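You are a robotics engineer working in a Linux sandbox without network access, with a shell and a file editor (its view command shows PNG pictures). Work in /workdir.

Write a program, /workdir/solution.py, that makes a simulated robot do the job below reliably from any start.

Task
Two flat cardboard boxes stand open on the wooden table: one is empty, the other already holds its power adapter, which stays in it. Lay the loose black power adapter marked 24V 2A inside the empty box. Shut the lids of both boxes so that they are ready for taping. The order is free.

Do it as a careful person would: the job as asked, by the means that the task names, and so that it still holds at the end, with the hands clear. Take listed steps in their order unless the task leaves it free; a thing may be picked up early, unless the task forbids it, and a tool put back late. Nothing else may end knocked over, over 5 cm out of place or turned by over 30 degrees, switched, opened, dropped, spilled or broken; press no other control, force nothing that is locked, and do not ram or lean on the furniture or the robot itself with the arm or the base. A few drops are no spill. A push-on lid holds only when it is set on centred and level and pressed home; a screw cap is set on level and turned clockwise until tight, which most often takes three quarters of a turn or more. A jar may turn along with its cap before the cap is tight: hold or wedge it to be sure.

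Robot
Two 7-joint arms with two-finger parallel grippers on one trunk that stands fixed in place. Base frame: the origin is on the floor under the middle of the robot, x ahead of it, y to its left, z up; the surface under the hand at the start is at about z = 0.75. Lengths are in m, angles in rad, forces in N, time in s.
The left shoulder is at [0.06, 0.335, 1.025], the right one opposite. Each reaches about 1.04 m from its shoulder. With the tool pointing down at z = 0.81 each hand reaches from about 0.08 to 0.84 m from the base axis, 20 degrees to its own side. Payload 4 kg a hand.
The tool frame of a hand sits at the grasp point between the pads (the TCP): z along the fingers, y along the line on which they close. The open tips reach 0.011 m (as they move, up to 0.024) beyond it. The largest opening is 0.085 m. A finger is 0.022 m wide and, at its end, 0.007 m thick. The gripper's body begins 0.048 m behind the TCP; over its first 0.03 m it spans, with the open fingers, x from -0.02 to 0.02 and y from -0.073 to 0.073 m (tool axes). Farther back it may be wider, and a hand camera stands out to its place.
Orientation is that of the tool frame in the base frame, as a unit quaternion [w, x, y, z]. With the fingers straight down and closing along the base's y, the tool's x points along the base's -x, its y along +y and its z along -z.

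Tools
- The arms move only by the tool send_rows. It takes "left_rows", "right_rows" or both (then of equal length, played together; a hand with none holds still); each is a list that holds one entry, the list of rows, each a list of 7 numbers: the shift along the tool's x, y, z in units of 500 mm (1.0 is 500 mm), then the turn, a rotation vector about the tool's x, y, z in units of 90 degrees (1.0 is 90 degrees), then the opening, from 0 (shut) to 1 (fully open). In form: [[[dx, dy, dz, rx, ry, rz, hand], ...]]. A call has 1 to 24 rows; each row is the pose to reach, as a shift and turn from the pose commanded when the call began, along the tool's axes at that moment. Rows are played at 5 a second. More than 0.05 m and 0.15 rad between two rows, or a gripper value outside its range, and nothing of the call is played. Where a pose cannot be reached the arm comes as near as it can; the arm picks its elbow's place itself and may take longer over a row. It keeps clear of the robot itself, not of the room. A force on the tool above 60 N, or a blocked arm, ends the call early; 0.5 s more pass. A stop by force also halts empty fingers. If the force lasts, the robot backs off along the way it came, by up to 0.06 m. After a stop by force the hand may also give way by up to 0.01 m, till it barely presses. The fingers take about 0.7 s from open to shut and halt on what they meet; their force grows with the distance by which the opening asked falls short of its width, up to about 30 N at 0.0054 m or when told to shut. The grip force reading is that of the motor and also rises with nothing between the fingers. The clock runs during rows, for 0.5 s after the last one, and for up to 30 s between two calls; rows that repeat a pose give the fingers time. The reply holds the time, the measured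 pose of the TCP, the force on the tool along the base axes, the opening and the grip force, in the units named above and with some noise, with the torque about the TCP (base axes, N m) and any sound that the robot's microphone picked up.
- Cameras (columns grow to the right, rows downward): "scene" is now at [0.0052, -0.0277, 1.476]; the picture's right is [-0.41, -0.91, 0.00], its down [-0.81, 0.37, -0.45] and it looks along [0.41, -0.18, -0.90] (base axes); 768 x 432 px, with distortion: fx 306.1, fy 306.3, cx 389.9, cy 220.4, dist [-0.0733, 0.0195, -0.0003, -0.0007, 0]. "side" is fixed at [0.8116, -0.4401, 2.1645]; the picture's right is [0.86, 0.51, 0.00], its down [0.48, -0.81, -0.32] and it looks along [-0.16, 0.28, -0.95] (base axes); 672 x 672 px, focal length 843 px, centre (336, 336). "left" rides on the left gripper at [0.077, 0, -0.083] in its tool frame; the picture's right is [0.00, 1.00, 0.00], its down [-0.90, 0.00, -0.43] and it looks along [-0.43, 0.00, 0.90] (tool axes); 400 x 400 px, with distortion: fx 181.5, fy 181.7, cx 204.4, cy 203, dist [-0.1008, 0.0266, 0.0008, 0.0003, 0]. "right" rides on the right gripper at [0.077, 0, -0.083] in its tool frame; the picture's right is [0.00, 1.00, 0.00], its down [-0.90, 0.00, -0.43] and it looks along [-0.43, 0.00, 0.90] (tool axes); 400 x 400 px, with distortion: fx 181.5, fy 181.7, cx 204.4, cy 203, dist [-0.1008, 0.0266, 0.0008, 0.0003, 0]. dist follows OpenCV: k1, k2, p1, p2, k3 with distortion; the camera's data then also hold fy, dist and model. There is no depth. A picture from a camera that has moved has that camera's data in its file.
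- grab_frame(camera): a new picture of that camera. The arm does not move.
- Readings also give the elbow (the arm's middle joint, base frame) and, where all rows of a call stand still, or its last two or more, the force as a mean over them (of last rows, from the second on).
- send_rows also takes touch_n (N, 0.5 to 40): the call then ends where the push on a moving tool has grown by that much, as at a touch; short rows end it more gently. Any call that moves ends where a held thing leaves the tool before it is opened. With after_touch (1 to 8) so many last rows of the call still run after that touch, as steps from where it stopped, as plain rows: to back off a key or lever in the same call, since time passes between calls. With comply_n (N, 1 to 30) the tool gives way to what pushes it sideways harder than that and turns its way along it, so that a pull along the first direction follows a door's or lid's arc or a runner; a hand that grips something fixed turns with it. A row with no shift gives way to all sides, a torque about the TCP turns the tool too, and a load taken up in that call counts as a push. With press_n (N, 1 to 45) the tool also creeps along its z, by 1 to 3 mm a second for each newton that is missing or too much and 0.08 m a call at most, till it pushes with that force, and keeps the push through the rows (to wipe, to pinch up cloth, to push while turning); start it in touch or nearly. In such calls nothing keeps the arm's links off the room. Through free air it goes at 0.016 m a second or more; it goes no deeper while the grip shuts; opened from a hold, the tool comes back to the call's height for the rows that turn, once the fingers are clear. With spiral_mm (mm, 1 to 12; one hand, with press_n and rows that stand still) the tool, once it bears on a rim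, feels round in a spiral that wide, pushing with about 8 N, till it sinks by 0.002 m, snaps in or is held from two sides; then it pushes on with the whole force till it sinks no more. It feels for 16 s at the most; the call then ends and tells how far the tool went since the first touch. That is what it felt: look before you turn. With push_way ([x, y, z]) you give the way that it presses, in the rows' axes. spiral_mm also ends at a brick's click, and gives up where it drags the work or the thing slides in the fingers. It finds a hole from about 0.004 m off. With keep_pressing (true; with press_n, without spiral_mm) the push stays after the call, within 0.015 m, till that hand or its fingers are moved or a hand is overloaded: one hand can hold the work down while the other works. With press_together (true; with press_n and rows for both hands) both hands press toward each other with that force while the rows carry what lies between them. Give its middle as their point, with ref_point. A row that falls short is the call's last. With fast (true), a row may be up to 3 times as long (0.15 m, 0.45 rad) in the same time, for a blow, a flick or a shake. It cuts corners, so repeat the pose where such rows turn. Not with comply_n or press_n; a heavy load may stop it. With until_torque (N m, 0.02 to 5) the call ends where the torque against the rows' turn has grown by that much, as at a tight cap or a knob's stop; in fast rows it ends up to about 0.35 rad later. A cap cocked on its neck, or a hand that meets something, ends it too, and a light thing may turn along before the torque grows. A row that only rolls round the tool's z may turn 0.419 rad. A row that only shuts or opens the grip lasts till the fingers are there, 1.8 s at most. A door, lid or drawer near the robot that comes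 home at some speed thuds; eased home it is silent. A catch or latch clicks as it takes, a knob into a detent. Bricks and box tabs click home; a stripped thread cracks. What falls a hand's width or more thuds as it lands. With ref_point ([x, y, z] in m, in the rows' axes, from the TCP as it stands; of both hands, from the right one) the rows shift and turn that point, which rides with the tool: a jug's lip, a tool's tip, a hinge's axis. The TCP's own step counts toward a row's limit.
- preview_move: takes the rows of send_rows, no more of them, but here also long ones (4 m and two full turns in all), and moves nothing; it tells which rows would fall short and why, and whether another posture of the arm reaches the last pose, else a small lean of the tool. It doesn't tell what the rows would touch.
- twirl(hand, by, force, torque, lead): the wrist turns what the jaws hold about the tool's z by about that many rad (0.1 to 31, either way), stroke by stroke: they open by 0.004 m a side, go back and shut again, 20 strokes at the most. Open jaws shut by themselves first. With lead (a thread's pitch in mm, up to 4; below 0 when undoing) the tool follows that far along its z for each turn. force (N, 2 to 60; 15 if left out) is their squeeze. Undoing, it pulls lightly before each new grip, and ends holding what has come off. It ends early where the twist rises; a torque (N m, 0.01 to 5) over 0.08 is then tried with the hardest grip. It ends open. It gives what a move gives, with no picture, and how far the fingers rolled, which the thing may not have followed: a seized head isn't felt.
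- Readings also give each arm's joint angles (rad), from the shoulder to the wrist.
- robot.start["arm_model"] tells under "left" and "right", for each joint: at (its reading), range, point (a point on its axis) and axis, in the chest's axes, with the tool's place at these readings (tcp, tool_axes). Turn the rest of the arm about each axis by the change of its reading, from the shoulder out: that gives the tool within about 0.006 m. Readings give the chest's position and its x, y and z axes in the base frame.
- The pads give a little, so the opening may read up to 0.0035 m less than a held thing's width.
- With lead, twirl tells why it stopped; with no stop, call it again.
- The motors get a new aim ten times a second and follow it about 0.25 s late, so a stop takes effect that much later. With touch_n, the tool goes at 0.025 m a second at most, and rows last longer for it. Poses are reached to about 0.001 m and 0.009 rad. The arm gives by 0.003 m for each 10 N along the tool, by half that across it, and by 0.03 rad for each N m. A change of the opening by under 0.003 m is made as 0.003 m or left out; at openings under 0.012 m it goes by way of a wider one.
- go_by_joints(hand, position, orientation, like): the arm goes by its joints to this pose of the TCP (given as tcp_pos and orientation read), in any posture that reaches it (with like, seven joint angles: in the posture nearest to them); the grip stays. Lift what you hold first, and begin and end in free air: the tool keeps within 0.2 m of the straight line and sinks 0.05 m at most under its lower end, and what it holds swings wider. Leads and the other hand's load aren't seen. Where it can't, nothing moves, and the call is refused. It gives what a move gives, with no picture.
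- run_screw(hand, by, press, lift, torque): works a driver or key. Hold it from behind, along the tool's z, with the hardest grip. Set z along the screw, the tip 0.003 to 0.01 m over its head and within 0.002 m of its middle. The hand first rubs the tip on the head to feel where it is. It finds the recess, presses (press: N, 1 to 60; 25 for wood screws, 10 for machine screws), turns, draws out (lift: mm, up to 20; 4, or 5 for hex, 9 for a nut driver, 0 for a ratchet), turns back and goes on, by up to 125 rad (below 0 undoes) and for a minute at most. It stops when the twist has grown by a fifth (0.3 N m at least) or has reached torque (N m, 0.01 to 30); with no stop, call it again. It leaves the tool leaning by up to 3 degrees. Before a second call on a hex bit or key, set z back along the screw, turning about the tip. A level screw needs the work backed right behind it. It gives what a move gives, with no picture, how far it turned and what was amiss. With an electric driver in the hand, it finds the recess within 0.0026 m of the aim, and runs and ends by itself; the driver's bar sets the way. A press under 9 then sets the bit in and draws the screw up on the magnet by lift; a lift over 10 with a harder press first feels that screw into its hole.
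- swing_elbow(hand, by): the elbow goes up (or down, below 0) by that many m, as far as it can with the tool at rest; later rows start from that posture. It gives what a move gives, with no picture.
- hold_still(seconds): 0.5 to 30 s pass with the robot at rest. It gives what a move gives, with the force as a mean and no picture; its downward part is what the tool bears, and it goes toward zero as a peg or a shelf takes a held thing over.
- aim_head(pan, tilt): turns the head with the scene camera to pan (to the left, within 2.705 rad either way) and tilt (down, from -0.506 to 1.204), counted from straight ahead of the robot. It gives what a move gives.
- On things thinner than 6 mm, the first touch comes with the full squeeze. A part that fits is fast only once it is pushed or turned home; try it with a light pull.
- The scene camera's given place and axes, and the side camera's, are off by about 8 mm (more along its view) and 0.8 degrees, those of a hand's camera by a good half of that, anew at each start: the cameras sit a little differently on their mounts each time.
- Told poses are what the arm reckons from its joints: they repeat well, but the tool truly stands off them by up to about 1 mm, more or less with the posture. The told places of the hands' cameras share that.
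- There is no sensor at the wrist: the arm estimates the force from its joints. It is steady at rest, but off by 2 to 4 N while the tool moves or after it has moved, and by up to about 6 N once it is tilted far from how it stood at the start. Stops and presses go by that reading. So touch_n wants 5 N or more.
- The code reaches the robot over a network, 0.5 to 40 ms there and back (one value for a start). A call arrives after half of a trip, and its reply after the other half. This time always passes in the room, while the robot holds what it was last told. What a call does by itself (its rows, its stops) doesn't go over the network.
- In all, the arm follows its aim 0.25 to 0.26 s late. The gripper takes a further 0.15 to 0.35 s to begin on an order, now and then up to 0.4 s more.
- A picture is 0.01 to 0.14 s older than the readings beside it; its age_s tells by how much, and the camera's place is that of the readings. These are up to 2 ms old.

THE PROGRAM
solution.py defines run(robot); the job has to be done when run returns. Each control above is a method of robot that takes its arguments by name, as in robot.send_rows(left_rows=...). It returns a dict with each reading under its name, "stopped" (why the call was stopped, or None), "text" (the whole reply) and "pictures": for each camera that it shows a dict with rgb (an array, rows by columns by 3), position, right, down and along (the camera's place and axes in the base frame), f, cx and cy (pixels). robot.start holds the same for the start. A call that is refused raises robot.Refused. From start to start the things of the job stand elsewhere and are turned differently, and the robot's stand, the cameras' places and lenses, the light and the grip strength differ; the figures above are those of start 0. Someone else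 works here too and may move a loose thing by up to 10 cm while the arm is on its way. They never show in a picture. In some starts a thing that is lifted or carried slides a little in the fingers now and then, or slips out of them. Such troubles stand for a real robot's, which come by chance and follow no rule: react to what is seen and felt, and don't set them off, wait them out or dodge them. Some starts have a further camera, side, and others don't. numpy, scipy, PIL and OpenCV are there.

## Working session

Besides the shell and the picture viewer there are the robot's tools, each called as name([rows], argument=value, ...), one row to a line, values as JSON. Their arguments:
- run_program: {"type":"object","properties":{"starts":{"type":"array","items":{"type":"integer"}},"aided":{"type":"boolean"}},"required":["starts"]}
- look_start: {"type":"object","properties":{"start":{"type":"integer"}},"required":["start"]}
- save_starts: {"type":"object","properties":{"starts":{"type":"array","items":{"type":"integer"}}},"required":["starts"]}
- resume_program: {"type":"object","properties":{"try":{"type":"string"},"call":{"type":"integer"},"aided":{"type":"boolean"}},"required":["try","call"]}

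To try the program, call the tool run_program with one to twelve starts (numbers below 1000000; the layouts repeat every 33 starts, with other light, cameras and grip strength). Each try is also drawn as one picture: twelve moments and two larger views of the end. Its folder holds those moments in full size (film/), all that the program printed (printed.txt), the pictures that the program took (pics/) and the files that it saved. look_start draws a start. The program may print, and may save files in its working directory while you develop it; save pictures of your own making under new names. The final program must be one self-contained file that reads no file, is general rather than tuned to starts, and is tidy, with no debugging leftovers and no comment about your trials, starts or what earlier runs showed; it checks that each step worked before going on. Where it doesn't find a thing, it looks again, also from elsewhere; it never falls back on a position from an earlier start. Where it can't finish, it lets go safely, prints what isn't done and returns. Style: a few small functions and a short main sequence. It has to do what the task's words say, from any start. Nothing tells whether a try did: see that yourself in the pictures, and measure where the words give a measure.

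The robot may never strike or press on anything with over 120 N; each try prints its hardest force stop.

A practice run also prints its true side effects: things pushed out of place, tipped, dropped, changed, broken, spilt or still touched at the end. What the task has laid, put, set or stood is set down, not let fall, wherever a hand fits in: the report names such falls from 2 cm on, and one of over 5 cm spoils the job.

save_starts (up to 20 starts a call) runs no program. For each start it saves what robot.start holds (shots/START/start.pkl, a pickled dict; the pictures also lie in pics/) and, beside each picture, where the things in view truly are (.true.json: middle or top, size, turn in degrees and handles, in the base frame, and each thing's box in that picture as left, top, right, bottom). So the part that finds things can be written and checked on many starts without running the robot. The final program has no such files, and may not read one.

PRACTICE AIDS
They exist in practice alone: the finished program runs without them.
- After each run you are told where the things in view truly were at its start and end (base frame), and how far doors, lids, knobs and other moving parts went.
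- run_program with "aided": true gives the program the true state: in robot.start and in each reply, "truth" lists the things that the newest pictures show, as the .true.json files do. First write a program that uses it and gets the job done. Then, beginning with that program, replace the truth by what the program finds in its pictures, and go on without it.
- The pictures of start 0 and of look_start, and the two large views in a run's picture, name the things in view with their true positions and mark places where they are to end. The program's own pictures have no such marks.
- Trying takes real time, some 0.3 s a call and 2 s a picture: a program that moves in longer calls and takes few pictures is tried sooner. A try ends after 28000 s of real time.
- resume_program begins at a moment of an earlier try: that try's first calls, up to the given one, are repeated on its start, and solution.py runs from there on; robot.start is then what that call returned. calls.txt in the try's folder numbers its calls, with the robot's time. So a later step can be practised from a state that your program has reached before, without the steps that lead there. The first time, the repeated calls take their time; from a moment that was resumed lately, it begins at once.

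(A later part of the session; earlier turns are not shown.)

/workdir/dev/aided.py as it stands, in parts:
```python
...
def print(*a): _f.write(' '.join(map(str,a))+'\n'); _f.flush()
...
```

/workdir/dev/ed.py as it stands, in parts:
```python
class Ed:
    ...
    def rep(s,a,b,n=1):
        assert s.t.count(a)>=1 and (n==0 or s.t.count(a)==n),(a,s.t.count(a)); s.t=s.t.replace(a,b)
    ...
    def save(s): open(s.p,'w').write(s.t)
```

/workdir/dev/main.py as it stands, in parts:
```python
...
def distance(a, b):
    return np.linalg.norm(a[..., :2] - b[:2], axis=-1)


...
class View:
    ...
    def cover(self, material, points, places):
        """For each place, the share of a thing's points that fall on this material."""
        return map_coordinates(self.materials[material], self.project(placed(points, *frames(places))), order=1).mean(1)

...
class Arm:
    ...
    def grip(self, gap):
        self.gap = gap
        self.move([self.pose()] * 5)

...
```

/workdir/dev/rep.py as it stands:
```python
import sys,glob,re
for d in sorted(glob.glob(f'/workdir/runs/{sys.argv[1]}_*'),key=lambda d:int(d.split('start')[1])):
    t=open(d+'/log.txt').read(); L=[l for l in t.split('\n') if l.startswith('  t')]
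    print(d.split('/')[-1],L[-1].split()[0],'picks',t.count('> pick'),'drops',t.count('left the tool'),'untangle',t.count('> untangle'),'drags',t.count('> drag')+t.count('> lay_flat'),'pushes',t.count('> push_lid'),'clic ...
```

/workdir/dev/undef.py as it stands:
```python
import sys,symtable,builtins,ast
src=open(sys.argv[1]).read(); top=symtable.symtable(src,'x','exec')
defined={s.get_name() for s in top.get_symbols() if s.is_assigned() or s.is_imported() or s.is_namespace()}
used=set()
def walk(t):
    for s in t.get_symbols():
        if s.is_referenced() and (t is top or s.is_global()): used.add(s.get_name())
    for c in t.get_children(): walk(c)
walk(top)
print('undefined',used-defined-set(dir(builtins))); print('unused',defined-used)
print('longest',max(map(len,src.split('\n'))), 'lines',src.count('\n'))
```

resume_program(try="032_start76", call=61, aided=true)

```text
start 76: the program ran to its end; ended at 271 s after 59 calls; force stops 0; side effects: none; picture: runs/036_start76/film.png
truly, at the start (base frame, m): twenty-four volt two amp power adapter middle [0.658, -0.211, 0.765], turned 144.0 degrees; twenty-four volt two amp adapter box top [0.661, 0.017, 0.753], turned 82.0 degrees; twenty-four volt two amp adapter box lid middle [0.67, 0.077, 0.857], turned to 95.0 degrees (shut 0.0, open 170.0); gashed adapter box lid middle [0.883, 0.035, 0.857], turned to 95.0 degrees (shut 0.0, open 170.0); packing tape roll middle [0.55, 0.311, 0.81], turned -89.0 degrees
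truly, at the end (base frame, m): twenty-four volt two amp power adapter middle [0.66, 0.017, 0.768], turned 171.0 degrees; twenty-four volt two amp adapter box top [0.661, 0.018, 0.753], turned 82.0 degrees; twenty-four volt two amp adapter box lid middle [0.661, 0.014, 0.798], turned to -0.0 degrees (shut 0.0, open 170.0); gashed adapter box lid middle [0.886, 0.099, 0.798], turned to -0.0 degrees (shut 0.0, open 170.0); packing tape roll middle [0.55, 0.311, 0.81], turned -89.0 degrees
truly, parts that move: twenty-four volt two amp adapter box lid turns from 0 (shut) to 170 (open) degrees: 95 at the start, -0 to 96 on the way, -0 at the end; gashed adapter box lid turns from 0 (shut) to 170 (open) degrees: 95 at the start, -0 to 95 on the way, -0 at the end; flat adapter box lid turns from 0 (shut) to 170 (open) degrees: -0 at the start, -0 to -0 on the way, -0 at the end; long box lid turns from 0 (shut) to 170 (open) degrees: -0 at the start, -0 to -0 on the way, -0 at the end; small carton left end flap turns from 0 (shut) to 170 (open) degrees: 0 at the start, 0 to 0 on the way, 0 at the end; small carton back long flap turns from 0 (shut) to 170 (open) degrees: 0 at the start, 0 to 0 on the way, 0 at the end; small flat box lid turns from 0 (shut) to 170 (open) degrees: -0 at the start, -0 to -0 on the way, -0 at the end; small carton front long flap turns from 0 (shut) to 170 (open) degrees: -0 at the start, -0 to -0 on the way, -0 at the end
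```

```bash
cd /workdir && python dev/rep.py 036; sed -n 1,14p runs/036_start76/log.txt | cut -c1-260
```

```text
036_start76 t271.3 picks 1 drops 0 untangle 1 drags 0 pushes 2 clicks 2 thuds 0 ['(left,0.000,[ 0.534 -0.128  5.667],True)']   ad [0.66, 0.017, 0.768] 171.0 180 box [0.661, 0.018] 82.0 lids -0.0 -0.0  
> find_boxes .
  t142.6 l [ 0.509 -0.163  0.874] q7 -0.4 F[-2.1, 0.3, 0.9] gap 0.0853  | ad [0.533, -0.128, 0.765] 145.0 180 box [0.661, 0.018] 82.0 lids 94.9 95.0  
> untangle left
< untangle None
  t150.8 l [0.34  0.385 1.146] q7 0.0 F[1.0, -1.4, -0.4] gap 0.0853  | ad [0.533, -0.128, 0.765] 145.0 180 box [0.661, 0.018] 82.0 lids 94.9 95.0  
  t152.1 r [ 0.34  -0.385  1.144] q7 0.1 F[1.7, -2.8, -0.4] gap 0.0853  | ad [0.533, -0.128, 0.765] 145.0 180 box [0.661, 0.018] 82.0 lids 94.9 95.0  
   fit 0 OPEN_BOX ((0.535,[0.685 0.029 1.438]),(0.483,[0.924 0.111 4.686]))
  t158.8 l [0.653 0.044 1.02 ] q7 -0.0 F[-1.2, 0.0, 0.7] gap 0.0853  | ad [0.533, -0.128, 0.765] 145.0 180 box [0.661, 0.018] 82.0 lids 94.9 95.0  
   fit 1 OPEN_BOX ((0.516,[0.661 0.019 1.426]),(0.193,[0.667 0.052 4.526]))
   fit 1 ADAPTER ()
  t161.7 l [0.817 0.139 1.006] q7 -0.0 F[0.2, -0.6, -2.2] gap 0.0853  | ad [0.533, -0.128, 0.765] 145.0 180 box [0.661, 0.018] 82.0 lids 94.9 95.0  
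   fit 2 OPEN_BOX ((0.493,[0.885 0.099 4.675]),(0.306,[0.886 0.098 1.529]))
  t163.7 l [0.791 0.126 1.009] q7 -0.0 F[1.5, 0.4, 0.2] gap 0.0853  | ad [0.533, -0.128, 0.765] 145.0 180 box [0.661, 0.018] 82.0 lids 94.9 95.0  
   fit 3 OPEN_BOX ((0.504,[0.885 0.099 4.671]),(0.278,[0.886 0.101 1.534]))
```

```bash
cd /workdir && cat dev/main.py dev/debug.py > solution.py && python dev/undef.py dev/main.py; python -c "print([(s,s%33) for s in (172,235,234,135,267,245,143,108,181,271,315,316)])"
```

```text
undefined set()
unused {'run'}
longest 130 lines 695
[(172, 7), (235, 4), (234, 3), (135, 3), (267, 3), (245, 14), (143, 11), (108, 9), (181, 16), (271, 7), (315, 18), (316, 19)]
```

run_program(starts=[172,235,234,135,267,245,143,108,181,271,315,316], aided=true)

```text
start 172: the program ran to its end; ended at 167 s after 64 calls; force stops 0; side effects: none; picture: runs/037_start172/film.png
truly, at the start (base frame, m): twenty-four volt two amp power adapter middle [0.681, -0.117, 0.765], turned 49.0 degrees; twenty-four volt two amp adapter box top [0.617, 0.147, 0.753], turned -29.0 degrees; twenty-four volt two amp adapter box lid middle [0.67, 0.118, 0.857], turned to 95.0 degrees (shut 0.0, open 170.0); gashed adapter box lid middle [0.883, 0.135, 0.857], turned to 95.0 degrees (shut 0.0, open 170.0); packing tape roll middle [0.55, 0.411, 0.81], turned -89.0 degrees; twenty-four volt two amp adapter box middle [0.617, 0.147, 0.774], turned -29.0 degrees
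truly, at the end (base frame, m): twenty-four volt two amp power adapter middle [0.612, 0.148, 0.768], turned 62.0 degrees; twenty-four volt two amp adapter box top [0.617, 0.147, 0.753], turned -29.0 degrees; twenty-four volt two amp adapter box lid middle [0.614, 0.149, 0.798], turned to -0.0 degrees (shut 0.0, open 170.0); gashed adapter box lid middle [0.886, 0.199, 0.798], turned to -0.0 degrees (shut 0.0, open 170.0); packing tape roll middle [0.55, 0.411, 0.81], turned -89.0 degrees
truly, parts that move: twenty-four volt two amp adapter box lid turns from 0 (shut) to 170 (open) degrees: 95 at the start, -0 to 95 on the way, -0 at the end; gashed adapter box lid turns from 0 (shut) to 170 (open) degrees: 95 at the start, -0 to 95 on the way, -0 at the end; flat adapter box lid turns from 0 (shut) to 170 (open) degrees: -0 at the start, -0 to -0 on the way, -0 at the end; long box lid turns from 0 (shut) to 170 (open) degrees: -0 at the start, -0 to -0 on the way, -0 at the end; small carton back long flap turns from 0 (shut) to 170 (open) degrees: 0 at the start, 0 to 0 on the way, 0 at the end; small flat box lid turns from 0 (shut) to 170 (open) degrees: -0 at the start, -0 to -0 on the way, -0 at the end; small carton front long flap turns from 0 (shut) to 170 (open) degrees: -0 at the start, -0 to -0 on the way, -0 at the end

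start 235: the program ran to its end; ended at 140 s after 54 calls; force stops 0; side effects: none; picture: runs/037_start235/film.png
truly, at the start (base frame, m): twenty-four volt two amp power adapter middle [0.667, -0.244, 0.765], turned -86.0 degrees; twenty-four volt two amp adapter box top [0.463, 0.077, 0.753], turned -6.0 degrees; twenty-four volt two amp adapter box lid middle [0.523, 0.071, 0.857], turned to 95.0 degrees (shut 0.0, open 170.0); gashed adapter box lid middle [0.883, 0.085, 0.857], turned to 95.0 degrees (shut 0.0, open 170.0); packing tape roll middle [0.55, 0.361, 0.81], turned -89.0 degrees; twenty-four volt two amp adapter box middle [0.463, 0.077, 0.774], turned -6.0 degrees
truly, at the end (base frame, m): twenty-four volt two amp power adapter middle [0.464, 0.075, 0.768], turned -96.0 degrees; twenty-four volt two amp adapter box top [0.463, 0.077, 0.753], turned -6.0 degrees; twenty-four volt two amp adapter box lid middle [0.46, 0.077, 0.798], turned to -0.0 degrees (shut 0.0, open 170.0); gashed adapter box lid middle [0.886, 0.149, 0.798], turned to -0.0 degrees (shut 0.0, open 170.0); packing tape roll middle [0.55, 0.361, 0.81], turned -89.0 degrees; free end of the full spare tape roll middle [0.374, 0.789, 0.984], turned to 0.0 degrees (shut -10.0, open 178.0)
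truly, parts that move: twenty-four volt two amp adapter box lid turns from 0 (shut) to 170 (open) degrees: 95 at the start, -0 to 97.9 on the way, -0 at the end; gashed adapter box lid turns from 0 (shut) to 170 (open) degrees: 95 at the start, -0 to 95 on the way, -0 at the end; free end of the full spare tape roll turns from -10 (shut) to 178 (open) degrees: 0 at the start, 0 to 0 on the way, 0 at the end; flat adapter box lid turns from 0 (shut) to 170 (open) degrees: -0 at the start, -0 to -0 on the way, -0 at the end; long box lid turns from 0 (shut) to 170 (open) degrees: -0 at the start, -0 to -0 on the way, -0 at the end; small carton back long flap turns from 0 (shut) to 170 (open) degrees: 0 at the start, 0 to 0 on the way, 0 at the end; small flat box lid turns from 0 (shut) to 170 (open) degrees: -0 at the start, -0 to -0 on the way, -0 at the end; small carton front long flap turns from 0 (shut) to 170 (open) degrees: -0 at the start, -0 to -0 on the way, -0 at the end

start 234: the program ran to its end; ended at 171 s after 68 calls; force stops 0; side effects: none; picture: runs/037_start234/film.png
truly, at the start (base frame, m): twenty-four volt two amp power adapter middle [0.682, -0.132, 0.765], turned 42.0 degrees; twenty-four volt two amp adapter box top [0.623, 0.161, 0.753], turned 7.0 degrees; twenty-four volt two amp adapter box lid middle [0.683, 0.169, 0.857], turned to 95.0 degrees (shut 0.0, open 170.0); gashed adapter box lid middle [0.933, 0.085, 0.857], turned to 95.0 degrees (shut 0.0, open 170.0); packing tape roll middle [0.6, 0.361, 0.81], turned -89.0 degrees; twenty-four volt two amp adapter box middle [0.623, 0.161, 0.774], turned 7.0 degrees
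truly, at the end (base frame, m): twenty-four volt two amp power adapter middle [0.619, 0.161, 0.768], turned 98.0 degrees; twenty-four volt two amp adapter box top [0.623, 0.161, 0.753], turned 7.0 degrees; twenty-four volt two amp adapter box lid middle [0.619, 0.16, 0.798], turned to -0.0 degrees (shut 0.0, open 170.0); gashed adapter box lid middle [0.936, 0.149, 0.798], turned to -0.0 degrees (shut 0.0, open 170.0); packing tape roll middle [0.6, 0.361, 0.81], turned -89.0 degrees
truly, parts that move: twenty-four volt two amp adapter box lid turns from 0 (shut) to 170 (open) degrees: 95 at the start, -0 to 95 on the way, -0 at the end; gashed adapter box lid turns from 0 (shut) to 170 (open) degrees: 95 at the start, -0 to 95 on the way, -0 at the end; free end of the full spare tape roll turns from -10 (shut) to 178 (open) degrees: 0 at the start, 0 to 0 on the way, 0 at the end; flat adapter box lid turns from 0 (shut) to 170 (open) degrees: -0 at the start, -0 to -0 on the way, -0 at the end; long box lid turns from 0 (shut) to 170 (open) degrees: -0 at the start, -0 to -0 on the way, -0 at the end; small flat box lid turns from 0 (shut) to 170 (open) degrees: -0 at the start, -0 to -0 on the way, -0 at the end; small carton back long flap turns from 0 (shut) to 170 (open) degrees: 0 at the start, 0 to 0 on the way, 0 at the end; small carton front long flap turns from 0 (shut) to 170 (open) degrees: -0 at the start, -0 to -0 on the way, -0 at the end

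start 135: the program ran to its end; ended at 145 s after 59 calls; force stops 0; side effects: none; picture: runs/037_start135/film.png
truly, at the start (base frame, m): twenty-four volt two amp power adapter middle [0.682, -0.132, 0.765], turned 42.0 degrees; twenty-four volt two amp adapter box top [0.623, 0.161, 0.753], turned 7.0 degrees; twenty-four volt two amp adapter box lid middle [0.683, 0.169, 0.857], turned to 95.0 degrees (shut 0.0, open 170.0); gashed adapter box lid middle [0.933, 0.085, 0.857], turned to 95.0 degrees (shut 0.0, open 170.0); packing tape roll middle [0.6, 0.361, 0.81], turned -89.0 degrees; twenty-four volt two amp adapter box middle [0.623, 0.161, 0.774], turned 7.0 degrees
truly, at the end (base frame, m): twenty-four volt two amp power adapter middle [0.621, 0.16, 0.768], turned 98.0 degrees; twenty-four volt two amp adapter box top [0.623, 0.161, 0.753], turned 7.0 degrees; twenty-four volt two amp adapter box lid middle [0.619, 0.16, 0.798], turned to -0.0 degrees (shut 0.0, open 170.0); gashed adapter box lid middle [0.936, 0.149, 0.798], turned to -0.0 degrees (shut 0.0, open 170.0); packing tape roll middle [0.6, 0.361, 0.81], turned -89.0 degrees
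truly, parts that move: twenty-four volt two amp adapter box lid turns from 0 (shut) to 170 (open) degrees: 95 at the start, -0 to 95 on the way, -0 at the end; gashed adapter box lid turns from 0 (shut) to 170 (open) degrees: 95 at the start, -0 to 95 on the way, -0 at the end; flat adapter box lid turns from 0 (shut) to 170 (open) degrees: -0 at the start, -0 to -0 on the way, -0 at the end; long box lid turns from 0 (shut) to 170 (open) degrees: -0 at the start, -0 to -0 on the way, -0 at the end; small flat box lid turns from 0 (shut) to 170 (open) degrees: -0 at the start, -0 to -0 on the way, -0 at the end; small carton back long flap turns from 0 (shut) to 170 (open) degrees: 0 at the start, 0 to 0 on the way, 0 at the end; small carton front long flap turns from 0 (shut) to 170 (open) degrees: -0 at the start, -0 to -0 on the way, -0 at the end

start 267: the program ran to its end; ended at 142 s after 57 calls; force stops 0; side effects: none; picture: runs/037_start267/film.png
truly, at the start (base frame, m): twenty-four volt two amp power adapter middle [0.682, -0.132, 0.765], turned 42.0 degrees; twenty-four volt two amp adapter box top [0.623, 0.161, 0.753], turned 7.0 degrees; twenty-four volt two amp adapter box lid middle [0.683, 0.169, 0.857], turned to 95.0 degrees (shut 0.0, open 170.0); gashed adapter box lid middle [0.933, 0.085, 0.857], turned to 95.0 degrees (shut 0.0, open 170.0); packing tape roll middle [0.6, 0.361, 0.81], turned -89.0 degrees; twenty-four volt two amp adapter box middle [0.623, 0.161, 0.774], turned 7.0 degrees
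truly, at the end (base frame, m): twenty-four volt two amp power adapter middle [0.624, 0.162, 0.768], turned 98.0 degrees; twenty-four volt two amp adapter box top [0.623, 0.161, 0.753], turned 7.0 degrees; twenty-four volt two amp adapter box lid middle [0.619, 0.16, 0.798], turned to -0.0 degrees (shut 0.0, open 170.0); gashed adapter box lid middle [0.936, 0.149, 0.798], turned to -0.0 degrees (shut 0.0, open 170.0); packing tape roll middle [0.6, 0.361, 0.81], turned -89.0 degrees; free end of the full spare tape roll middle [0.424, 0.789, 0.984], turned to 0.0 degrees (shut -10.0, open 178.0)
truly, parts that move: twenty-four volt two amp adapter box lid turns from 0 (shut) to 170 (open) degrees: 95 at the start, -0 to 95.7 on the way, -0 at the end; gashed adapter box lid turns from 0 (shut) to 170 (open) degrees: 95 at the start, -0 to 95 on the way, -0 at the end; free end of the full spare tape roll turns from -10 (shut) to 178 (open) degrees: 0 at the start, 0 to 0 on the way, 0 at the end; flat adapter box lid turns from 0 (shut) to 170 (open) degrees: -0 at the start, -0 to -0 on the way, -0 at the end; long box lid turns from 0 (shut) to 170 (open) degrees: -0 at the start, -0 to -0 on the way, -0 at the end; small flat box lid turns from 0 (shut) to 170 (open) degrees: -0 at the start, -0 to -0 on the way, -0 at the end; small carton back long flap turns from 0 (shut) to 170 (open) degrees: 0 at the start, 0 to 0 on the way, 0 at the end; small carton front long flap turns from 0 (shut) to 170 (open) degrees: -0 at the start, -0 to -0 on the way, -0 at the end

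start 245: the program ran to its end; ended at 210 s after 89 calls; force stops 0; side effects: none; picture: runs/037_start245/film.png
truly, at the start (base frame, m): twenty-four volt two amp power adapter middle [0.755, 0.004, 0.765], turned 129.0 degrees; twenty-four volt two amp adapter box top [0.555, 0.246, 0.753], turned 96.0 degrees; twenty-four volt two amp adapter box lid middle [0.549, 0.306, 0.857], turned to 95.0 degrees (shut 0.0, open 170.0); gashed adapter box lid middle [0.883, 0.135, 0.857], turned to 95.0 degrees (shut 0.0, open 170.0); packing tape roll middle [0.55, 0.411, 0.81], turned -89.0 degrees; twenty-four volt two amp adapter box middle [0.555, 0.246, 0.774], turned 96.0 degrees
truly, at the end (base frame, m): twenty-four volt two amp power adapter middle [0.557, 0.245, 0.768], turned -175.0 degrees; twenty-four volt two amp adapter box top [0.555, 0.246, 0.753], turned 96.0 degrees; twenty-four volt two amp adapter box lid middle [0.556, 0.242, 0.798], turned to -0.0 degrees (shut 0.0, open 170.0); gashed adapter box lid middle [0.886, 0.199, 0.798], turned to -0.0 degrees (shut 0.0, open 170.0); packing tape roll middle [0.55, 0.411, 0.81], turned -89.0 degrees
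truly, parts that move: twenty-four volt two amp adapter box lid turns from 0 (shut) to 170 (open) degrees: 95 at the start, -0 to 95 on the way, -0 at the end; gashed adapter box lid turns from 0 (shut) to 170 (open) degrees: 95 at the start, -0 to 95 on the way, -0 at the end; flat adapter box lid turns from 0 (shut) to 170 (open) degrees: -0 at the start, -0 to -0 on the way, -0 at the end; long box lid turns from 0 (shut) to 170 (open) degrees: -0 at the start, -0 to -0 on the way, -0 at the end; small carton back long flap turns from 0 (shut) to 170 (open) degrees: 0 at the start, 0 to 0 on the way, 0 at the end; small flat box lid turns from 0 (shut) to 170 (open) degrees: -0 at the start, -0 to -0 on the way, -0 at the end; small carton front long flap turns from 0 (shut) to 170 (open) degrees: -0 at the start, -0 to -0 on the way, -0 at the end

start 143: the program ran to its end; ended at 135 s after 54 calls; force stops 0; side effects: none; picture: runs/037_start143/film.png
truly, at the start (base frame, m): twenty-four volt two amp power adapter middle [0.644, -0.345, 0.765], turned 14.0 degrees; twenty-four volt two amp adapter box top [0.592, 0.189, 0.753], turned 105.0 degrees; twenty-four volt two amp adapter box lid middle [0.576, 0.247, 0.857], turned to 95.0 degrees (shut 0.0, open 170.0); gashed adapter box lid middle [0.883, 0.085, 0.857], turned to 95.0 degrees (shut 0.0, open 170.0); packing tape roll middle [0.549, 0.361, 0.81], turned -89.0 degrees; twenty-four volt two amp adapter box middle [0.592, 0.189, 0.774], turned 105.0 degrees
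truly, at the end (base frame, m): twenty-four volt two amp power adapter middle [0.59, 0.189, 0.768], turned 15.0 degrees; twenty-four volt two amp adapter box top [0.592, 0.189, 0.753], turned 105.0 degrees; twenty-four volt two amp adapter box lid middle [0.593, 0.186, 0.798], turned to -0.0 degrees (shut 0.0, open 170.0); gashed adapter box lid middle [0.886, 0.149, 0.798], turned to -0.0 degrees (shut 0.0, open 170.0); packing tape roll middle [0.549, 0.361, 0.81], turned -89.0 degrees; free end of the full spare tape roll middle [0.374, 0.79, 0.984], turned to 0.0 degrees (shut -10.0, open 178.0)
truly, parts that move: twenty-four volt two amp adapter box lid turns from 0 (shut) to 170 (open) degrees: 95 at the start, -0 to 96.9 on the way, -0 at the end; gashed adapter box lid turns from 0 (shut) to 170 (open) degrees: 95 at the start, -0 to 95 on the way, -0 at the end; free end of the full spare tape roll turns from -10 (shut) to 178 (open) degrees: 0 at the start, 0 to 0 on the way, 0 at the end; flat adapter box lid turns from 0 (shut) to 170 (open) degrees: -0 at the start, -0 to -0 on the way, -0 at the end; long box lid turns from 0 (shut) to 170 (open) degrees: -0 at the start, -0 to -0 on the way, -0 at the end; small carton back long flap turns from 0 (shut) to 170 (open) degrees: 0 at the start, 0 to 0 on the way, 0 at the end; small flat box lid turns from 0 (shut) to 170 (open) degrees: -0 at the start, -0 to -0 on the way, -0 at the end; small carton front long flap turns from 0 (shut) to 170 (open) degrees: -0 at the start, -0 to -0 on the way, -0 at the end

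start 108: the program ran to its end; ended at 138 s after 54 calls; force stops 0; side effects: none; picture: runs/037_start108/film.png
truly, at the start (base frame, m): twenty-four volt two amp power adapter middle [0.619, -0.262, 0.765], turned -114.0 degrees; twenty-four volt two amp adapter box top [0.502, 0.117, 0.753], turned -165.0 degrees; twenty-four volt two amp adapter box lid middle [0.444, 0.102, 0.857], turned to 95.0 degrees (shut 0.0, open 170.0); gashed adapter box lid middle [0.883, 0.135, 0.857], turned to 95.0 degrees (shut 0.0, open 170.0); packing tape roll middle [0.55, 0.411, 0.81], turned -89.0 degrees; twenty-four volt two amp adapter box middle [0.502, 0.117, 0.774], turned -165.0 degrees
truly, at the end (base frame, m): twenty-four volt two amp power adapter middle [0.504, 0.118, 0.768], turned -76.0 degrees; twenty-four volt two amp adapter box top [0.504, 0.118, 0.753], turned -165.0 degrees; twenty-four volt two amp adapter box lid middle [0.507, 0.119, 0.798], turned to -0.0 degrees (shut 0.0, open 170.0); gashed adapter box lid middle [0.886, 0.199, 0.798], turned to -0.0 degrees (shut 0.0, open 170.0); packing tape roll middle [0.55, 0.411, 0.81], turned -89.0 degrees
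truly, parts that move: twenty-four volt two amp adapter box lid turns from 0 (shut) to 170 (open) degrees: 95 at the start, -0 to 95 on the way, -0 at the end; gashed adapter box lid turns from 0 (shut) to 170 (open) degrees: 95 at the start, -0 to 95 on the way, -0 at the end; flat adapter box lid turns from 0 (shut) to 170 (open) degrees: -0 at the start, -0 to -0 on the way, -0 at the end; long box lid turns from 0 (shut) to 170 (open) degrees: -0 at the start, -0 to -0 on the way, -0 at the end; small carton back long flap turns from 0 (shut) to 170 (open) degrees: 0 at the start, 0 to 0 on the way, 0 at the end; small flat box lid turns from 0 (shut) to 170 (open) degrees: -0 at the start, -0 to -0 on the way, -0 at the end; small carton front long flap turns from 0 (shut) to 170 (open) degrees: -0 at the start, -0 to -0 on the way, -0 at the end

start 181: the program ran to its end; ended at 139 s after 54 calls; force stops 0; side effects: none; picture: runs/037_start181/film.png
truly, at the start (base frame, m): twenty-four volt two amp power adapter middle [0.58, -0.071, 0.765], turned 78.0 degrees; twenty-four volt two amp adapter box top [0.737, 0.051, 0.753], turned -97.0 degrees; twenty-four volt two amp adapter box lid middle [0.729, -0.009, 0.857], turned to 95.0 degrees (shut 0.0, open 170.0); gashed adapter box lid middle [0.883, 0.135, 0.857], turned to 95.0 degrees (shut 0.0, open 170.0); packing tape roll middle [0.55, 0.411, 0.81], turned -89.0 degrees; twenty-four volt two amp adapter box middle [0.737, 0.051, 0.774], turned -97.0 degrees
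truly, at the end (base frame, m): twenty-four volt two amp power adapter middle [0.738, 0.054, 0.768], turned -8.0 degrees; twenty-four volt two amp adapter box top [0.737, 0.051, 0.753], turned -97.0 degrees; twenty-four volt two amp adapter box lid middle [0.738, 0.055, 0.798], turned to -0.0 degrees (shut 0.0, open 170.0); gashed adapter box lid middle [0.886, 0.199, 0.798], turned to -0.0 degrees (shut 0.0, open 170.0); packing tape roll middle [0.55, 0.411, 0.81], turned -89.0 degrees
truly, parts that move: twenty-four volt two amp adapter box lid turns from 0 (shut) to 170 (open) degrees: 95 at the start, -0 to 95 on the way, -0 at the end; gashed adapter box lid turns from 0 (shut) to 170 (open) degrees: 95 at the start, -0 to 95 on the way, -0 at the end; flat adapter box lid turns from 0 (shut) to 170 (open) degrees: -0 at the start, -0 to -0 on the way, -0 at the end; long box lid turns from 0 (shut) to 170 (open) degrees: -0 at the start, -0 to -0 on the way, -0 at the end; small carton back long flap turns from 0 (shut) to 170 (open) degrees: 0 at the start, 0 to 0 on the way, 0 at the end; small flat box lid turns from 0 (shut) to 170 (open) degrees: -0 at the start, -0 to -0 on the way, -0 at the end; small carton front long flap turns from 0 (shut) to 170 (open) degrees: -0 at the start, -0 to -0 on the way, -0 at the end

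start 271: the program ran to its end; ended at 136 s after 54 calls; force stops 0; side effects: none; picture: runs/037_start271/film.png
truly, at the start (base frame, m): twenty-four volt two amp power adapter middle [0.681, -0.117, 0.765], turned 49.0 degrees; twenty-four volt two amp adapter box top [0.617, 0.147, 0.753], turned -29.0 degrees; twenty-four volt two amp adapter box lid middle [0.67, 0.118, 0.857], turned to 95.0 degrees (shut 0.0, open 170.0); gashed adapter box lid middle [0.883, 0.135, 0.857], turned to 95.0 degrees (shut 0.0, open 170.0); packing tape roll middle [0.55, 0.411, 0.81], turned -89.0 degrees; twenty-four volt two amp adapter box middle [0.617, 0.147, 0.774], turned -29.0 degrees
truly, at the end (base frame, m): twenty-four volt two amp power adapter middle [0.612, 0.149, 0.768], turned 62.0 degrees; twenty-four volt two amp adapter box lid middle [0.614, 0.149, 0.798], turned to -0.0 degrees (shut 0.0, open 170.0); gashed adapter box lid middle [0.886, 0.199, 0.798], turned to -0.0 degrees (shut 0.0, open 170.0); packing tape roll middle [0.55, 0.411, 0.81], turned -89.0 degrees
truly, parts that move: twenty-four volt two amp adapter box lid turns from 0 (shut) to 170 (open) degrees: 95 at the start, -0 to 95 on the way, -0 at the end; gashed adapter box lid turns from 0 (shut) to 170 (open) degrees: 95 at the start, -0 to 95 on the way, -0 at the end; flat adapter box lid turns from 0 (shut) to 170 (open) degrees: -0 at the start, -0 to -0 on the way, -0 at the end; long box lid turns from 0 (shut) to 170 (open) degrees: -0 at the start, -0 to -0 on the way, -0 at the end; small carton back long flap turns from 0 (shut) to 170 (open) degrees: 0 at the start, 0 to 0 on the way, 0 at the end; small flat box lid turns from 0 (shut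) to 170 (open) degrees: -0 at the start, -0 to -0 on the way, -0 at the end; small carton front long flap turns from 0 (shut) to 170 (open) degrees: -0 at the start, -0 to -0 on the way, -0 at the end

start 315: the program ran to its end; ended at 162 s after 62 calls; force stops 0; side effects: none; picture: runs/037_start315/film.png
truly, at the start (base frame, m): twenty-four volt two amp power adapter middle [0.838, -0.163, 0.765], turned 179.0 degrees; twenty-four volt two amp adapter box top [0.566, 0.073, 0.753], turned -58.0 degrees; twenty-four volt two amp adapter box lid middle [0.598, 0.022, 0.857], turned to 95.0 degrees (shut 0.0, open 170.0); gashed adapter box lid middle [0.933, 0.035, 0.857], turned to 95.0 degrees (shut 0.0, open 170.0); packing tape roll middle [0.6, 0.311, 0.81], turned -89.0 degrees; twenty-four volt two amp adapter box middle [0.566, 0.073, 0.774], turned -58.0 degrees
truly, at the end (base frame, m): twenty-four volt two amp power adapter middle [0.564, 0.078, 0.768], turned -148.0 degrees; twenty-four volt two amp adapter box top [0.566, 0.073, 0.753], turned -58.0 degrees; twenty-four volt two amp adapter box lid middle [0.564, 0.076, 0.798], turned to -0.0 degrees (shut 0.0, open 170.0); gashed adapter box lid middle [0.936, 0.099, 0.798], turned to -0.0 degrees (shut 0.0, open 170.0); free end of the full spare tape roll middle [0.424, 0.739, 0.984], turned to 0.0 degrees (shut -10.0, open 178.0); packing tape roll middle [0.6, 0.311, 0.81], turned -89.0 degrees
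truly, parts that move: twenty-four volt two amp adapter box lid turns from 0 (shut) to 170 (open) degrees: 95 at the start, -0 to 95 on the way, -0 at the end; gashed adapter box lid turns from 0 (shut) to 170 (open) degrees: 95 at the start, -0 to 95 on the way, -0 at the end; free end of the full spare tape roll turns from -10 (shut) to 178 (open) degrees: 0 at the start, 0 to 0 on the way, 0 at the end; flat adapter box lid turns from 0 (shut) to 170 (open) degrees: -0 at the start, -0 to -0 on the way, -0 at the end; long box lid turns from 0 (shut) to 170 (open) degrees: -0 at the start, -0 to -0 on the way, -0 at the end; small flat box lid turns from 0 (shut) to 170 (open) degrees: -0 at the start, -0 to -0 on the way, -0 at the end; small carton back long flap turns from 0 (shut) to 170 (open) degrees: 0 at the start, 0 to 0 on the way, 0 at the end; small carton front long flap turns from 0 (shut) to 170 (open) degrees: -0 at the start, -0 to -0 on the way, -0 at the end

start 316: the program ran to its end; ended at 137 s after 54 calls; force stops 0; side effects: none; picture: runs/037_start316/film.png
truly, at the start (base frame, m): twenty-four volt two amp power adapter middle [0.629, -0.169, 0.765], turned -163.0 degrees; twenty-four volt two amp adapter box top [0.632, 0.151, 0.753], turned -123.0 degrees; twenty-four volt two amp adapter box lid middle [0.599, 0.1, 0.857], turned to 95.0 degrees (shut 0.0, open 170.0); gashed adapter box lid middle [0.933, 0.135, 0.857], turned to 95.0 degrees (shut 0.0, open 170.0); packing tape roll middle [0.6, 0.411, 0.81], turned -89.0 degrees
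truly, at the end (base frame, m): twenty-four volt two amp power adapter middle [0.633, 0.157, 0.768], turned 147.0 degrees; twenty-four volt two amp adapter box top [0.632, 0.151, 0.753], turned -123.0 degrees; twenty-four volt two amp adapter box lid middle [0.634, 0.154, 0.798], turned to -0.0 degrees (shut 0.0, open 170.0); gashed adapter box lid middle [0.936, 0.199, 0.798], turned to -0.0 degrees (shut 0.0, open 170.0); packing tape roll middle [0.6, 0.411, 0.81], turned -89.0 degrees
truly, parts that move: twenty-four volt two amp adapter box lid turns from 0 (shut) to 170 (open) degrees: 95 at the start, -0 to 95 on the way, -0 at the end; gashed adapter box lid turns from 0 (shut) to 170 (open) degrees: 95 at the start, -0 to 95 on the way, -0 at the end; flat adapter box lid turns from 0 (shut) to 170 (open) degrees: -0 at the start, -0 to -0 on the way, -0 at the end; long box lid turns from 0 (shut) to 170 (open) degrees: -0 at the start, -0 to -0 on the way, -0 at the end; small flat box lid turns from 0 (shut) to 170 (open) degrees: -0 at the start, -0 to -0 on the way, -0 at the end; small carton back long flap turns from 0 (shut) to 170 (open) degrees: 0 at the start, 0 to 0 on the way, 0 at the end; small carton front long flap turns from 0 (shut) to 170 (open) degrees: -0 at the start, -0 to -0 on the way, -0 at the end
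```

```bash
cd /workdir && python dev/rep.py 037 | cut -c1-130; python dev/marg.py 037 | tail -20; grep -n "STOP\|^[<>]" runs/037_start245/log.txt | cut -c1-260 | head -70
```

```text
037_start108 t138.4 picks 1 drops 0 untangle 0 drags 0 pushes 2 clicks 2 thuds 0 ['(right,0.000,[ 0.617 -0.26   7.441],True)']   a
037_start135 t145.4 picks 1 drops 0 untangle 0 drags 0 pushes 2 clicks 2 thuds 0 ['(right,0.175,[ 0.686 -0.131  0.755],True)']   a
037_start143 t134.7 picks 1 drops 0 untangle 0 drags 0 pushes 2 clicks 2 thuds 0 ['(right,0.175,[ 0.644 -0.34   6.536],True)']   a
037_start172 t166.8 picks 2 drops 0 untangle 0 drags 0 pushes 2 clicks 2 thuds 0 ['(right,0.175,[ 0.68  -0.119  7.141],True)']   a
037_start181 t139.3 picks 1 drops 0 untangle 0 drags 0 pushes 2 clicks 2 thuds 0 ['(left,0.349,[ 0.581 -0.073  1.37 ],True)']   ad
037_start234 t171.3 picks 2 drops 0 untangle 0 drags 0 pushes 2 clicks 2 thuds 0 ['(right,0.175,[ 0.68  -0.131  7.038],True)']   a
037_start235 t140.4 picks 1 drops 0 untangle 0 drags 0 pushes 2 clicks 2 thuds 0 ['(right,0.000,[ 0.669 -0.245  7.925],True)']   a
037_start245 t209.6 picks 3 drops 2 untangle 0 drags 1 pushes 2 clicks 2 thuds 2 ['(left,0.175,[7.540e-01 4.000e-03 5.381e+00],Tru
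037_start267 t141.6 picks 1 drops 0 untangle 0 drags 0 pushes 2 clicks 2 thuds 0 ['(right,0.175,[ 0.683 -0.133  0.732],True)']   a
037_start271 t136.2 picks 1 drops 0 untangle 0 drags 0 pushes 2 clicks 2 thuds 0 ['(right,0.175,[ 0.681 -0.116  7.156],True)']   a
037_start315 t161.8 picks 2 drops 0 untangle 0 drags 0 pushes 2 clicks 2 thuds 0 ['(right,0.349,[ 0.838 -0.159 -0.026],True)']   a
037_start316 t136.6 picks 1 drops 0 untangle 0 drags 0 pushes 2 clicks 2 thuds 0 ['(left,0.349,[ 0.629 -0.166  6.584],True)']   ad
ADAPTER full  12 med 0.75 lo 0.68/267:3 0.69/316:2 0.7/135:4 0.71/234:1 hi 0.77/235:2 0.77/271:2 maxerr 4
ADAPTER loose  47 med 0.83 lo 0.7/267:10 0.74/143:9 0.75/108:9 0.75/135:11 hi 0.88/245:14 0.88/267:5 maxerr 5
ADAPTER loose low 14 med 0.69 lo 0.59/172:9 0.59/245:11 0.61/245:18 0.63/235:6 hi 0.73/143:6 0.75/316:6 maxerr 2
ADAPTER_ON_EDGE empty  12 med 0.53 lo 0.41/315:12 0.46/143:9 0.47/235:9 0.49/234:14 hi 0.54/271:9 0.61/181:9 maxerr 14
ADAPTER_ON_EDGE wrong  18 med 0.51 lo 0.38/315:4 0.4/234:9 0.44/316:4 0.45/245:9 hi 0.59/267:5 0.6/181:4 maxerr 540
BOX_BODY empty_shut  12 med 0.75 lo 0.69/245:23 0.71/267:12 0.73/108:11 0.73/143:11 hi 0.79/235:11 0.79/271:11 maxerr 4
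BOX_BODY full_shut  12 med 0.62 lo 0.53/267:14 0.54/245:25 0.57/235:13 0.59/108:13 hi 0.65/271:13 0.66/172:16 maxerr 4
OPEN_BOX empty  46 med 0.52 lo 0.3/234:2 0.41/235:10 0.41/235:8 0.49/143:10 hi 0.64/172:11 0.64/271:10 maxerr 6
OPEN_BOX empty held 12 med 0.37 lo 0.32/234:12 0.34/235:7 0.34/271:7 0.35/108:7 hi 0.41/143:7 0.41/245:19 maxerr 5
OPEN_BOX empty_shut  8 med 0.05 lo -0.04/143:11 0.01/245:23 0.04/108:11 0.05/172:14 hi 0.08/235:11 0.09/271:11 maxerr 20
OPEN_BOX full  24 med 0.49 lo 0.47/181:2 0.47/234:17 0.47/245:2 0.47/245:24 hi 0.54/315:2 0.55/315:15 maxerr 6
OPEN_BOX full_shut  12 med 0.16 lo 0.09/245:25 0.11/108:13 0.13/235:13 0.14/271:13 hi 0.21/234:18 0.23/315:16 maxerr 122
1:> find_boxes .
13:< find_boxes ([0.557 0.249 1.678],[0.889 0.199 4.671])
14:> find_adapter . [0.889 0.199 4.671]
20:< find_adapter ([0.754 0.004 2.239],False)
21:> choose_hold . [0.754 0.004 2.239] [0.557 0.249 1.678] [0.889 0.199 4.671]
22:< choose_hold (left,0.175,[7.540e-01 4.000e-03 5.381e+00],True)
24:> pick left [7.540e-01 4.000e-03 5.381e+00] 0.175
32:< pick True
33:> lay_in_box left [0.557 0.249 1.678] [0.889 0.199 4.671] 0.175
34:  t62.5 l [0.508 0.154 1.018] q7 0.2 F[-0.2, -0.8, -1.2] gap 0.0  | ad [0.545, 0.125, 0.765] 173.0 0 box [0.555, 0.246] 96.0 lids 95.0 95.0 thud STOP stopped in row 11 (left hand): the held thing left the tool; the commanded pose is now the measured one
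35:< lay_in_box None
36:> lay_down left (([0.753 0.006 0.884],<arr>),([0.753 0.006 0.784],<arr>))
37:< lay_down None
38:> inspect_box . [0.557 0.249 1.678]
41:< inspect_box (left,[0.558 0.249 1.67 ],True)
42:> find_adapter . [0.889 0.199 4.671] ([0.508 0.154 1.018],[0.754 0.004 2.239])
46:< find_adapter ([0.547 0.128 3.012],False)
47:> is_packed [0.547 0.128 3.012] [0.558 0.249 1.67 ]
48:< is_packed False
49:> choose_hold . [0.547 0.128 3.012] [0.558 0.249 1.67 ] [0.889 0.199 4.671]
50:< choose_hold (left,0.000,[0.547 0.128 6.154],True)
51:> pick left [0.547 0.128 6.154] 0.000
59:< pick True
60:> lay_in_box left [0.558 0.249 1.67 ] [0.889 0.199 4.671] 0.000
61:  t87.0 l [0.499 0.159 1.017] q7 0.2 F[1.1, 0.2, 0.0] gap 0.0047  | ad [0.527, 0.137, 0.765] 177.0 0 box [0.555, 0.246] 96.0 lids 95.0 95.0 thud STOP stopped in row 4 (left hand): the held thing left the tool; the commanded pose is now the measured one
62:< lay_in_box None
63:> lay_down left (([0.547 0.128 0.882],<arr>),([0.547 0.128 0.782],<arr>))
64:< lay_down None
65:> inspect_box . [0.558 0.249 1.67 ]
68:< inspect_box (left,[0.558 0.248 1.67 ],True)
69:> find_adapter . [0.889 0.199 4.671] ([0.499 0.159 1.017],[0.547 0.128 3.012])
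73:< find_adapter ([ 0.53   0.14  -0.064],False)
74:> is_packed [ 0.53   0.14  -0.064] [0.558 0.248 1.67 ]
75:< is_packed False
76:> choose_hold . [ 0.53   0.14  -0.064] [0.558 0.248 1.67 ] [0.889 0.199 4.671]
77:< choose_hold (left,0.000,[ 0.53   0.14  -0.064],False)
78:> drag left [ 0.53   0.14  -0.064] [ 0.54   0.081 -0.064] <arr>
82:  t104.3 l [0.527 0.136 0.806] q7 0.8 F[-1.4, -0.3, 0.5] gap 0.0 8 | ad [0.527, 0.137, 0.765] 177.0 0 box [0.555, 0.246] 96.0 lids 95.0 95.0  STOP stopped in row 13 (left hand): the force on the tool changed by as much as was asked; the commanded pose now l
84:< drag None
85:> inspect_box . [0.558 0.248 1.67 ]
88:< inspect_box (left,[0.558 0.248 1.682],True)
89:> find_adapter . [0.889 0.199 4.671] ([0.541 0.079 0.806],[ 0.53   0.14  -0.064])
93:< find_adapter ([0.543 0.083 6.15 ],False)
94:> is_packed [0.543 0.083 6.15 ] [0.558 0.248 1.682]
95:< is_packed False
96:> choose_hold . [0.543 0.083 6.15 ] [0.558 0.248 1.682] [0.889 0.199 4.671]
97:< choose_hold (left,0.000,[0.543 0.083 6.15 ],True)
98:> pick left [0.543 0.083 6.15 ] 0.000
106:< pick True
107:> lay_in_box left [0.558 0.248 1.682] [0.889 0.199 4.671] 0.000
110:> lay_down left (([0.558 0.237 0.955],<arr>),([0.558 0.236 0.895],<arr>),([0.558 0.234 0.859],<arr>),([0.558 0.236 0.829],<arr>))
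117:< lay_down None
118:< lay_in_box None
119:> lay_down left (([0.543 0.083 0.882],<arr>),([0.543 0.083 0.782],<arr>))
120:< lay_down None
121:> inspect_box . [0.558 0.248 1.682]
124:< inspect_box (left,[0.558 0.248 1.674],True)
125:> find_adapter . [0.889 0.199 4.671] ([0.558 0.238 0.956],[0.543 0.083 6.15 ])
129:< find_adapter ([0.559 0.248 3.22 ],False)
130:> is_packed [0.559 0.248 3.22 ] [0.558 0.248 1.674]
131:< is_packed True
132:> shut . [0.558 0.248 1.674] ([0.889 0.199 4.671])
133:> inspect_box . [0.558 0.248 1.674]
136:< inspect_box (left,[0.558 0.248 1.663],True)
137:> push_lid_home left [0.558 0.248 1.663] 12 ([0.889 0.199 4.671])
141:  t176.5 l [0.562 0.211 0.824] q7 0.5 F[-0.5, 0.4, 1.8] gap 0.0 12 | ad [0.557, 0.245, 0.768] -175.0 0 box [0.555, 0.246] 96.0 lids -0.0 95.0 click STOP stopped in row 24 (left hand): the force on the tool changed by as much as was asked; the commanded pos
143:< push_lid_home True
144:> inspect_box . [0.558 0.248 1.663]
148:< inspect_box (left,[0.558 0.248 1.659],False)
149:< shut None
```

```bash
cd /workdir && cp dev/main.py dev/main_v3.py && cat dev/ed.py && awk 'length>120 {print FILENAME":"FNR": "length": "$0}' dev/main.py; ls runs/037_start245
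```

```text
class Ed:
    def __init__(s,p='/workdir/dev/main.py'): s.p=p; s.t=open(p).read()
    def rep(s,a,b,n=1):
        assert s.t.count(a)>=1 and (n==0 or s.t.count(a)==n),(a,s.t.count(a)); s.t=s.t.replace(a,b)
    def span(s,a,b,new):
        assert s.t.count(a)==1,(a,s.t.count(a)); i=s.t.index(a); j=s.t.index(b,i+1) if b else len(s.t); s.t=s.t[:i]+new+s.t[j:]
    def save(s): open(s.p,'w').write(s.t)
dev/main.py:34: 123: ENTRY = [(0.17, 0.010, 6), (0.11, 0.010, 8), (0.075, 0.010, 11), (0.045, 0.007, 13), (0.025, 0.002, 10), (0.003, 0.002, 6)]
dev/main.py:222: 124:         places = places[(distance(places, centre) <= radius) & (self.cover(shape.material, shape.skin[::7], places) > 0.08)]
dev/main.py:308: 130:             rows = [np.r_[(point - start) @ start_axes / 0.5, Rotation.from_matrix(start_axes.T @ axes).as_rotvec() / (np.pi / 2),
calls.txt
film
film.png
log.txt
pics
printed.txt
shots.pkl
solution.py
```

```bash
cd /workdir && diff dev/main.py dev/main_v3.py && echo same && python - <<'E'
import sys; sys.path.insert(0,'dev')
from ed import Ed
e=Ed()
e.rep('''ENTRY = [(0.17, 0.010, 6), (0.11, 0.010, 8), (0.075, 0.010, 11), (0.045, 0.007, 13), (0.025, 0.002, 10), (0.003, 0.002, 6)]''',
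'''ENTRY = [(0.17, 0.010, 6), (0.11, 0.010, 8), (0.075, 0.010, 11),
         (0.045, 0.007, 13), (0.025, 0.002, 10), (0.003, 0.002, 6)]''')
e.rep('''        places = places[(distance(places, centre) <= radius) & (self.cover(shape.material, shape.skin[::7], places) > 0.08)]
''','''        likely = self.cover(shape.material, shape.skin[::7], places) > 0.08
        places = places[likely & (distance(places, centre) <= radius)]
''')
e.rep('''            rows = [np.r_[(point - start) @ start_axes / 0.5, Rotation.from_matrix(start_axes.T @ axes).as_rotvec() / (np.pi / 2),
''','''            rows = [np.r_[(point - start) @ start_axes / 0.5,
                          Rotation.from_matrix(start_axes.T @ axes).as_rotvec() / (np.pi / 2),
''')
e.rep('''            self.clicked |= "click" in str(self.reply.get("heard"))
''','''            self.clicked |= "click" in str(self.reply.get("heard"))
            if "left the tool" in str(self.reply["stopped"]):
                print("The adapter slipped from the fingers.")
''')
e.rep('''        if adapter is None:
            return False
    arm.grip(0)
''','''        if adapter is None:
            print("The adapter was not met where it had been seen; looking again.")
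            return False
    arm.grip(0)
''')
e.save()
E
python dev/undef.py dev/main.py; diff dev/main_v3.py dev/main.py; cp dev/main.py solution.py; python -c "import solution"; grep -n "open(\|truth\|pickle\|import" solution.py
```

```text
same
undefined set()
unused {'run'}
longest 120 lines 701
34c34,35
< ENTRY = [(0.17, 0.010, 6), (0.11, 0.010, 8), (0.075, 0.010, 11), (0.045, 0.007, 13), (0.025, 0.002, 10), (0.003, 0.002, 6)]
---
> ENTRY = [(0.17, 0.010, 6), (0.11, 0.010, 8), (0.075, 0.010, 11),
>          (0.045, 0.007, 13), (0.025, 0.002, 10), (0.003, 0.002, 6)]
222c223,224
<         places = places[(distance(places, centre) <= radius) & (self.cover(shape.material, shape.skin[::7], places) > 0.08)]
---
>         likely = self.cover(shape.material, shape.skin[::7], places) > 0.08
>         places = places[likely & (distance(places, centre) <= radius)]
308c310,311
<             rows = [np.r_[(point - start) @ start_axes / 0.5, Rotation.from_matrix(start_axes.T @ axes).as_rotvec() / (np.pi / 2),
---
>             rows = [np.r_[(point - start) @ start_axes / 0.5,
>                           Rotation.from_matrix(start_axes.T @ axes).as_rotvec() / (np.pi / 2),
312a316,317
>             if "left the tool" in str(self.reply["stopped"]):
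>                 print("The adapter slipped from the fingers.")
564a570
>             print("The adapter was not met where it had been seen; looking again.")
6:import itertools
8:import cv2
9:import numpy as np
10:from scipy.ndimage import map_coordinates
11:from scipy.spatial.transform import Rotation
```

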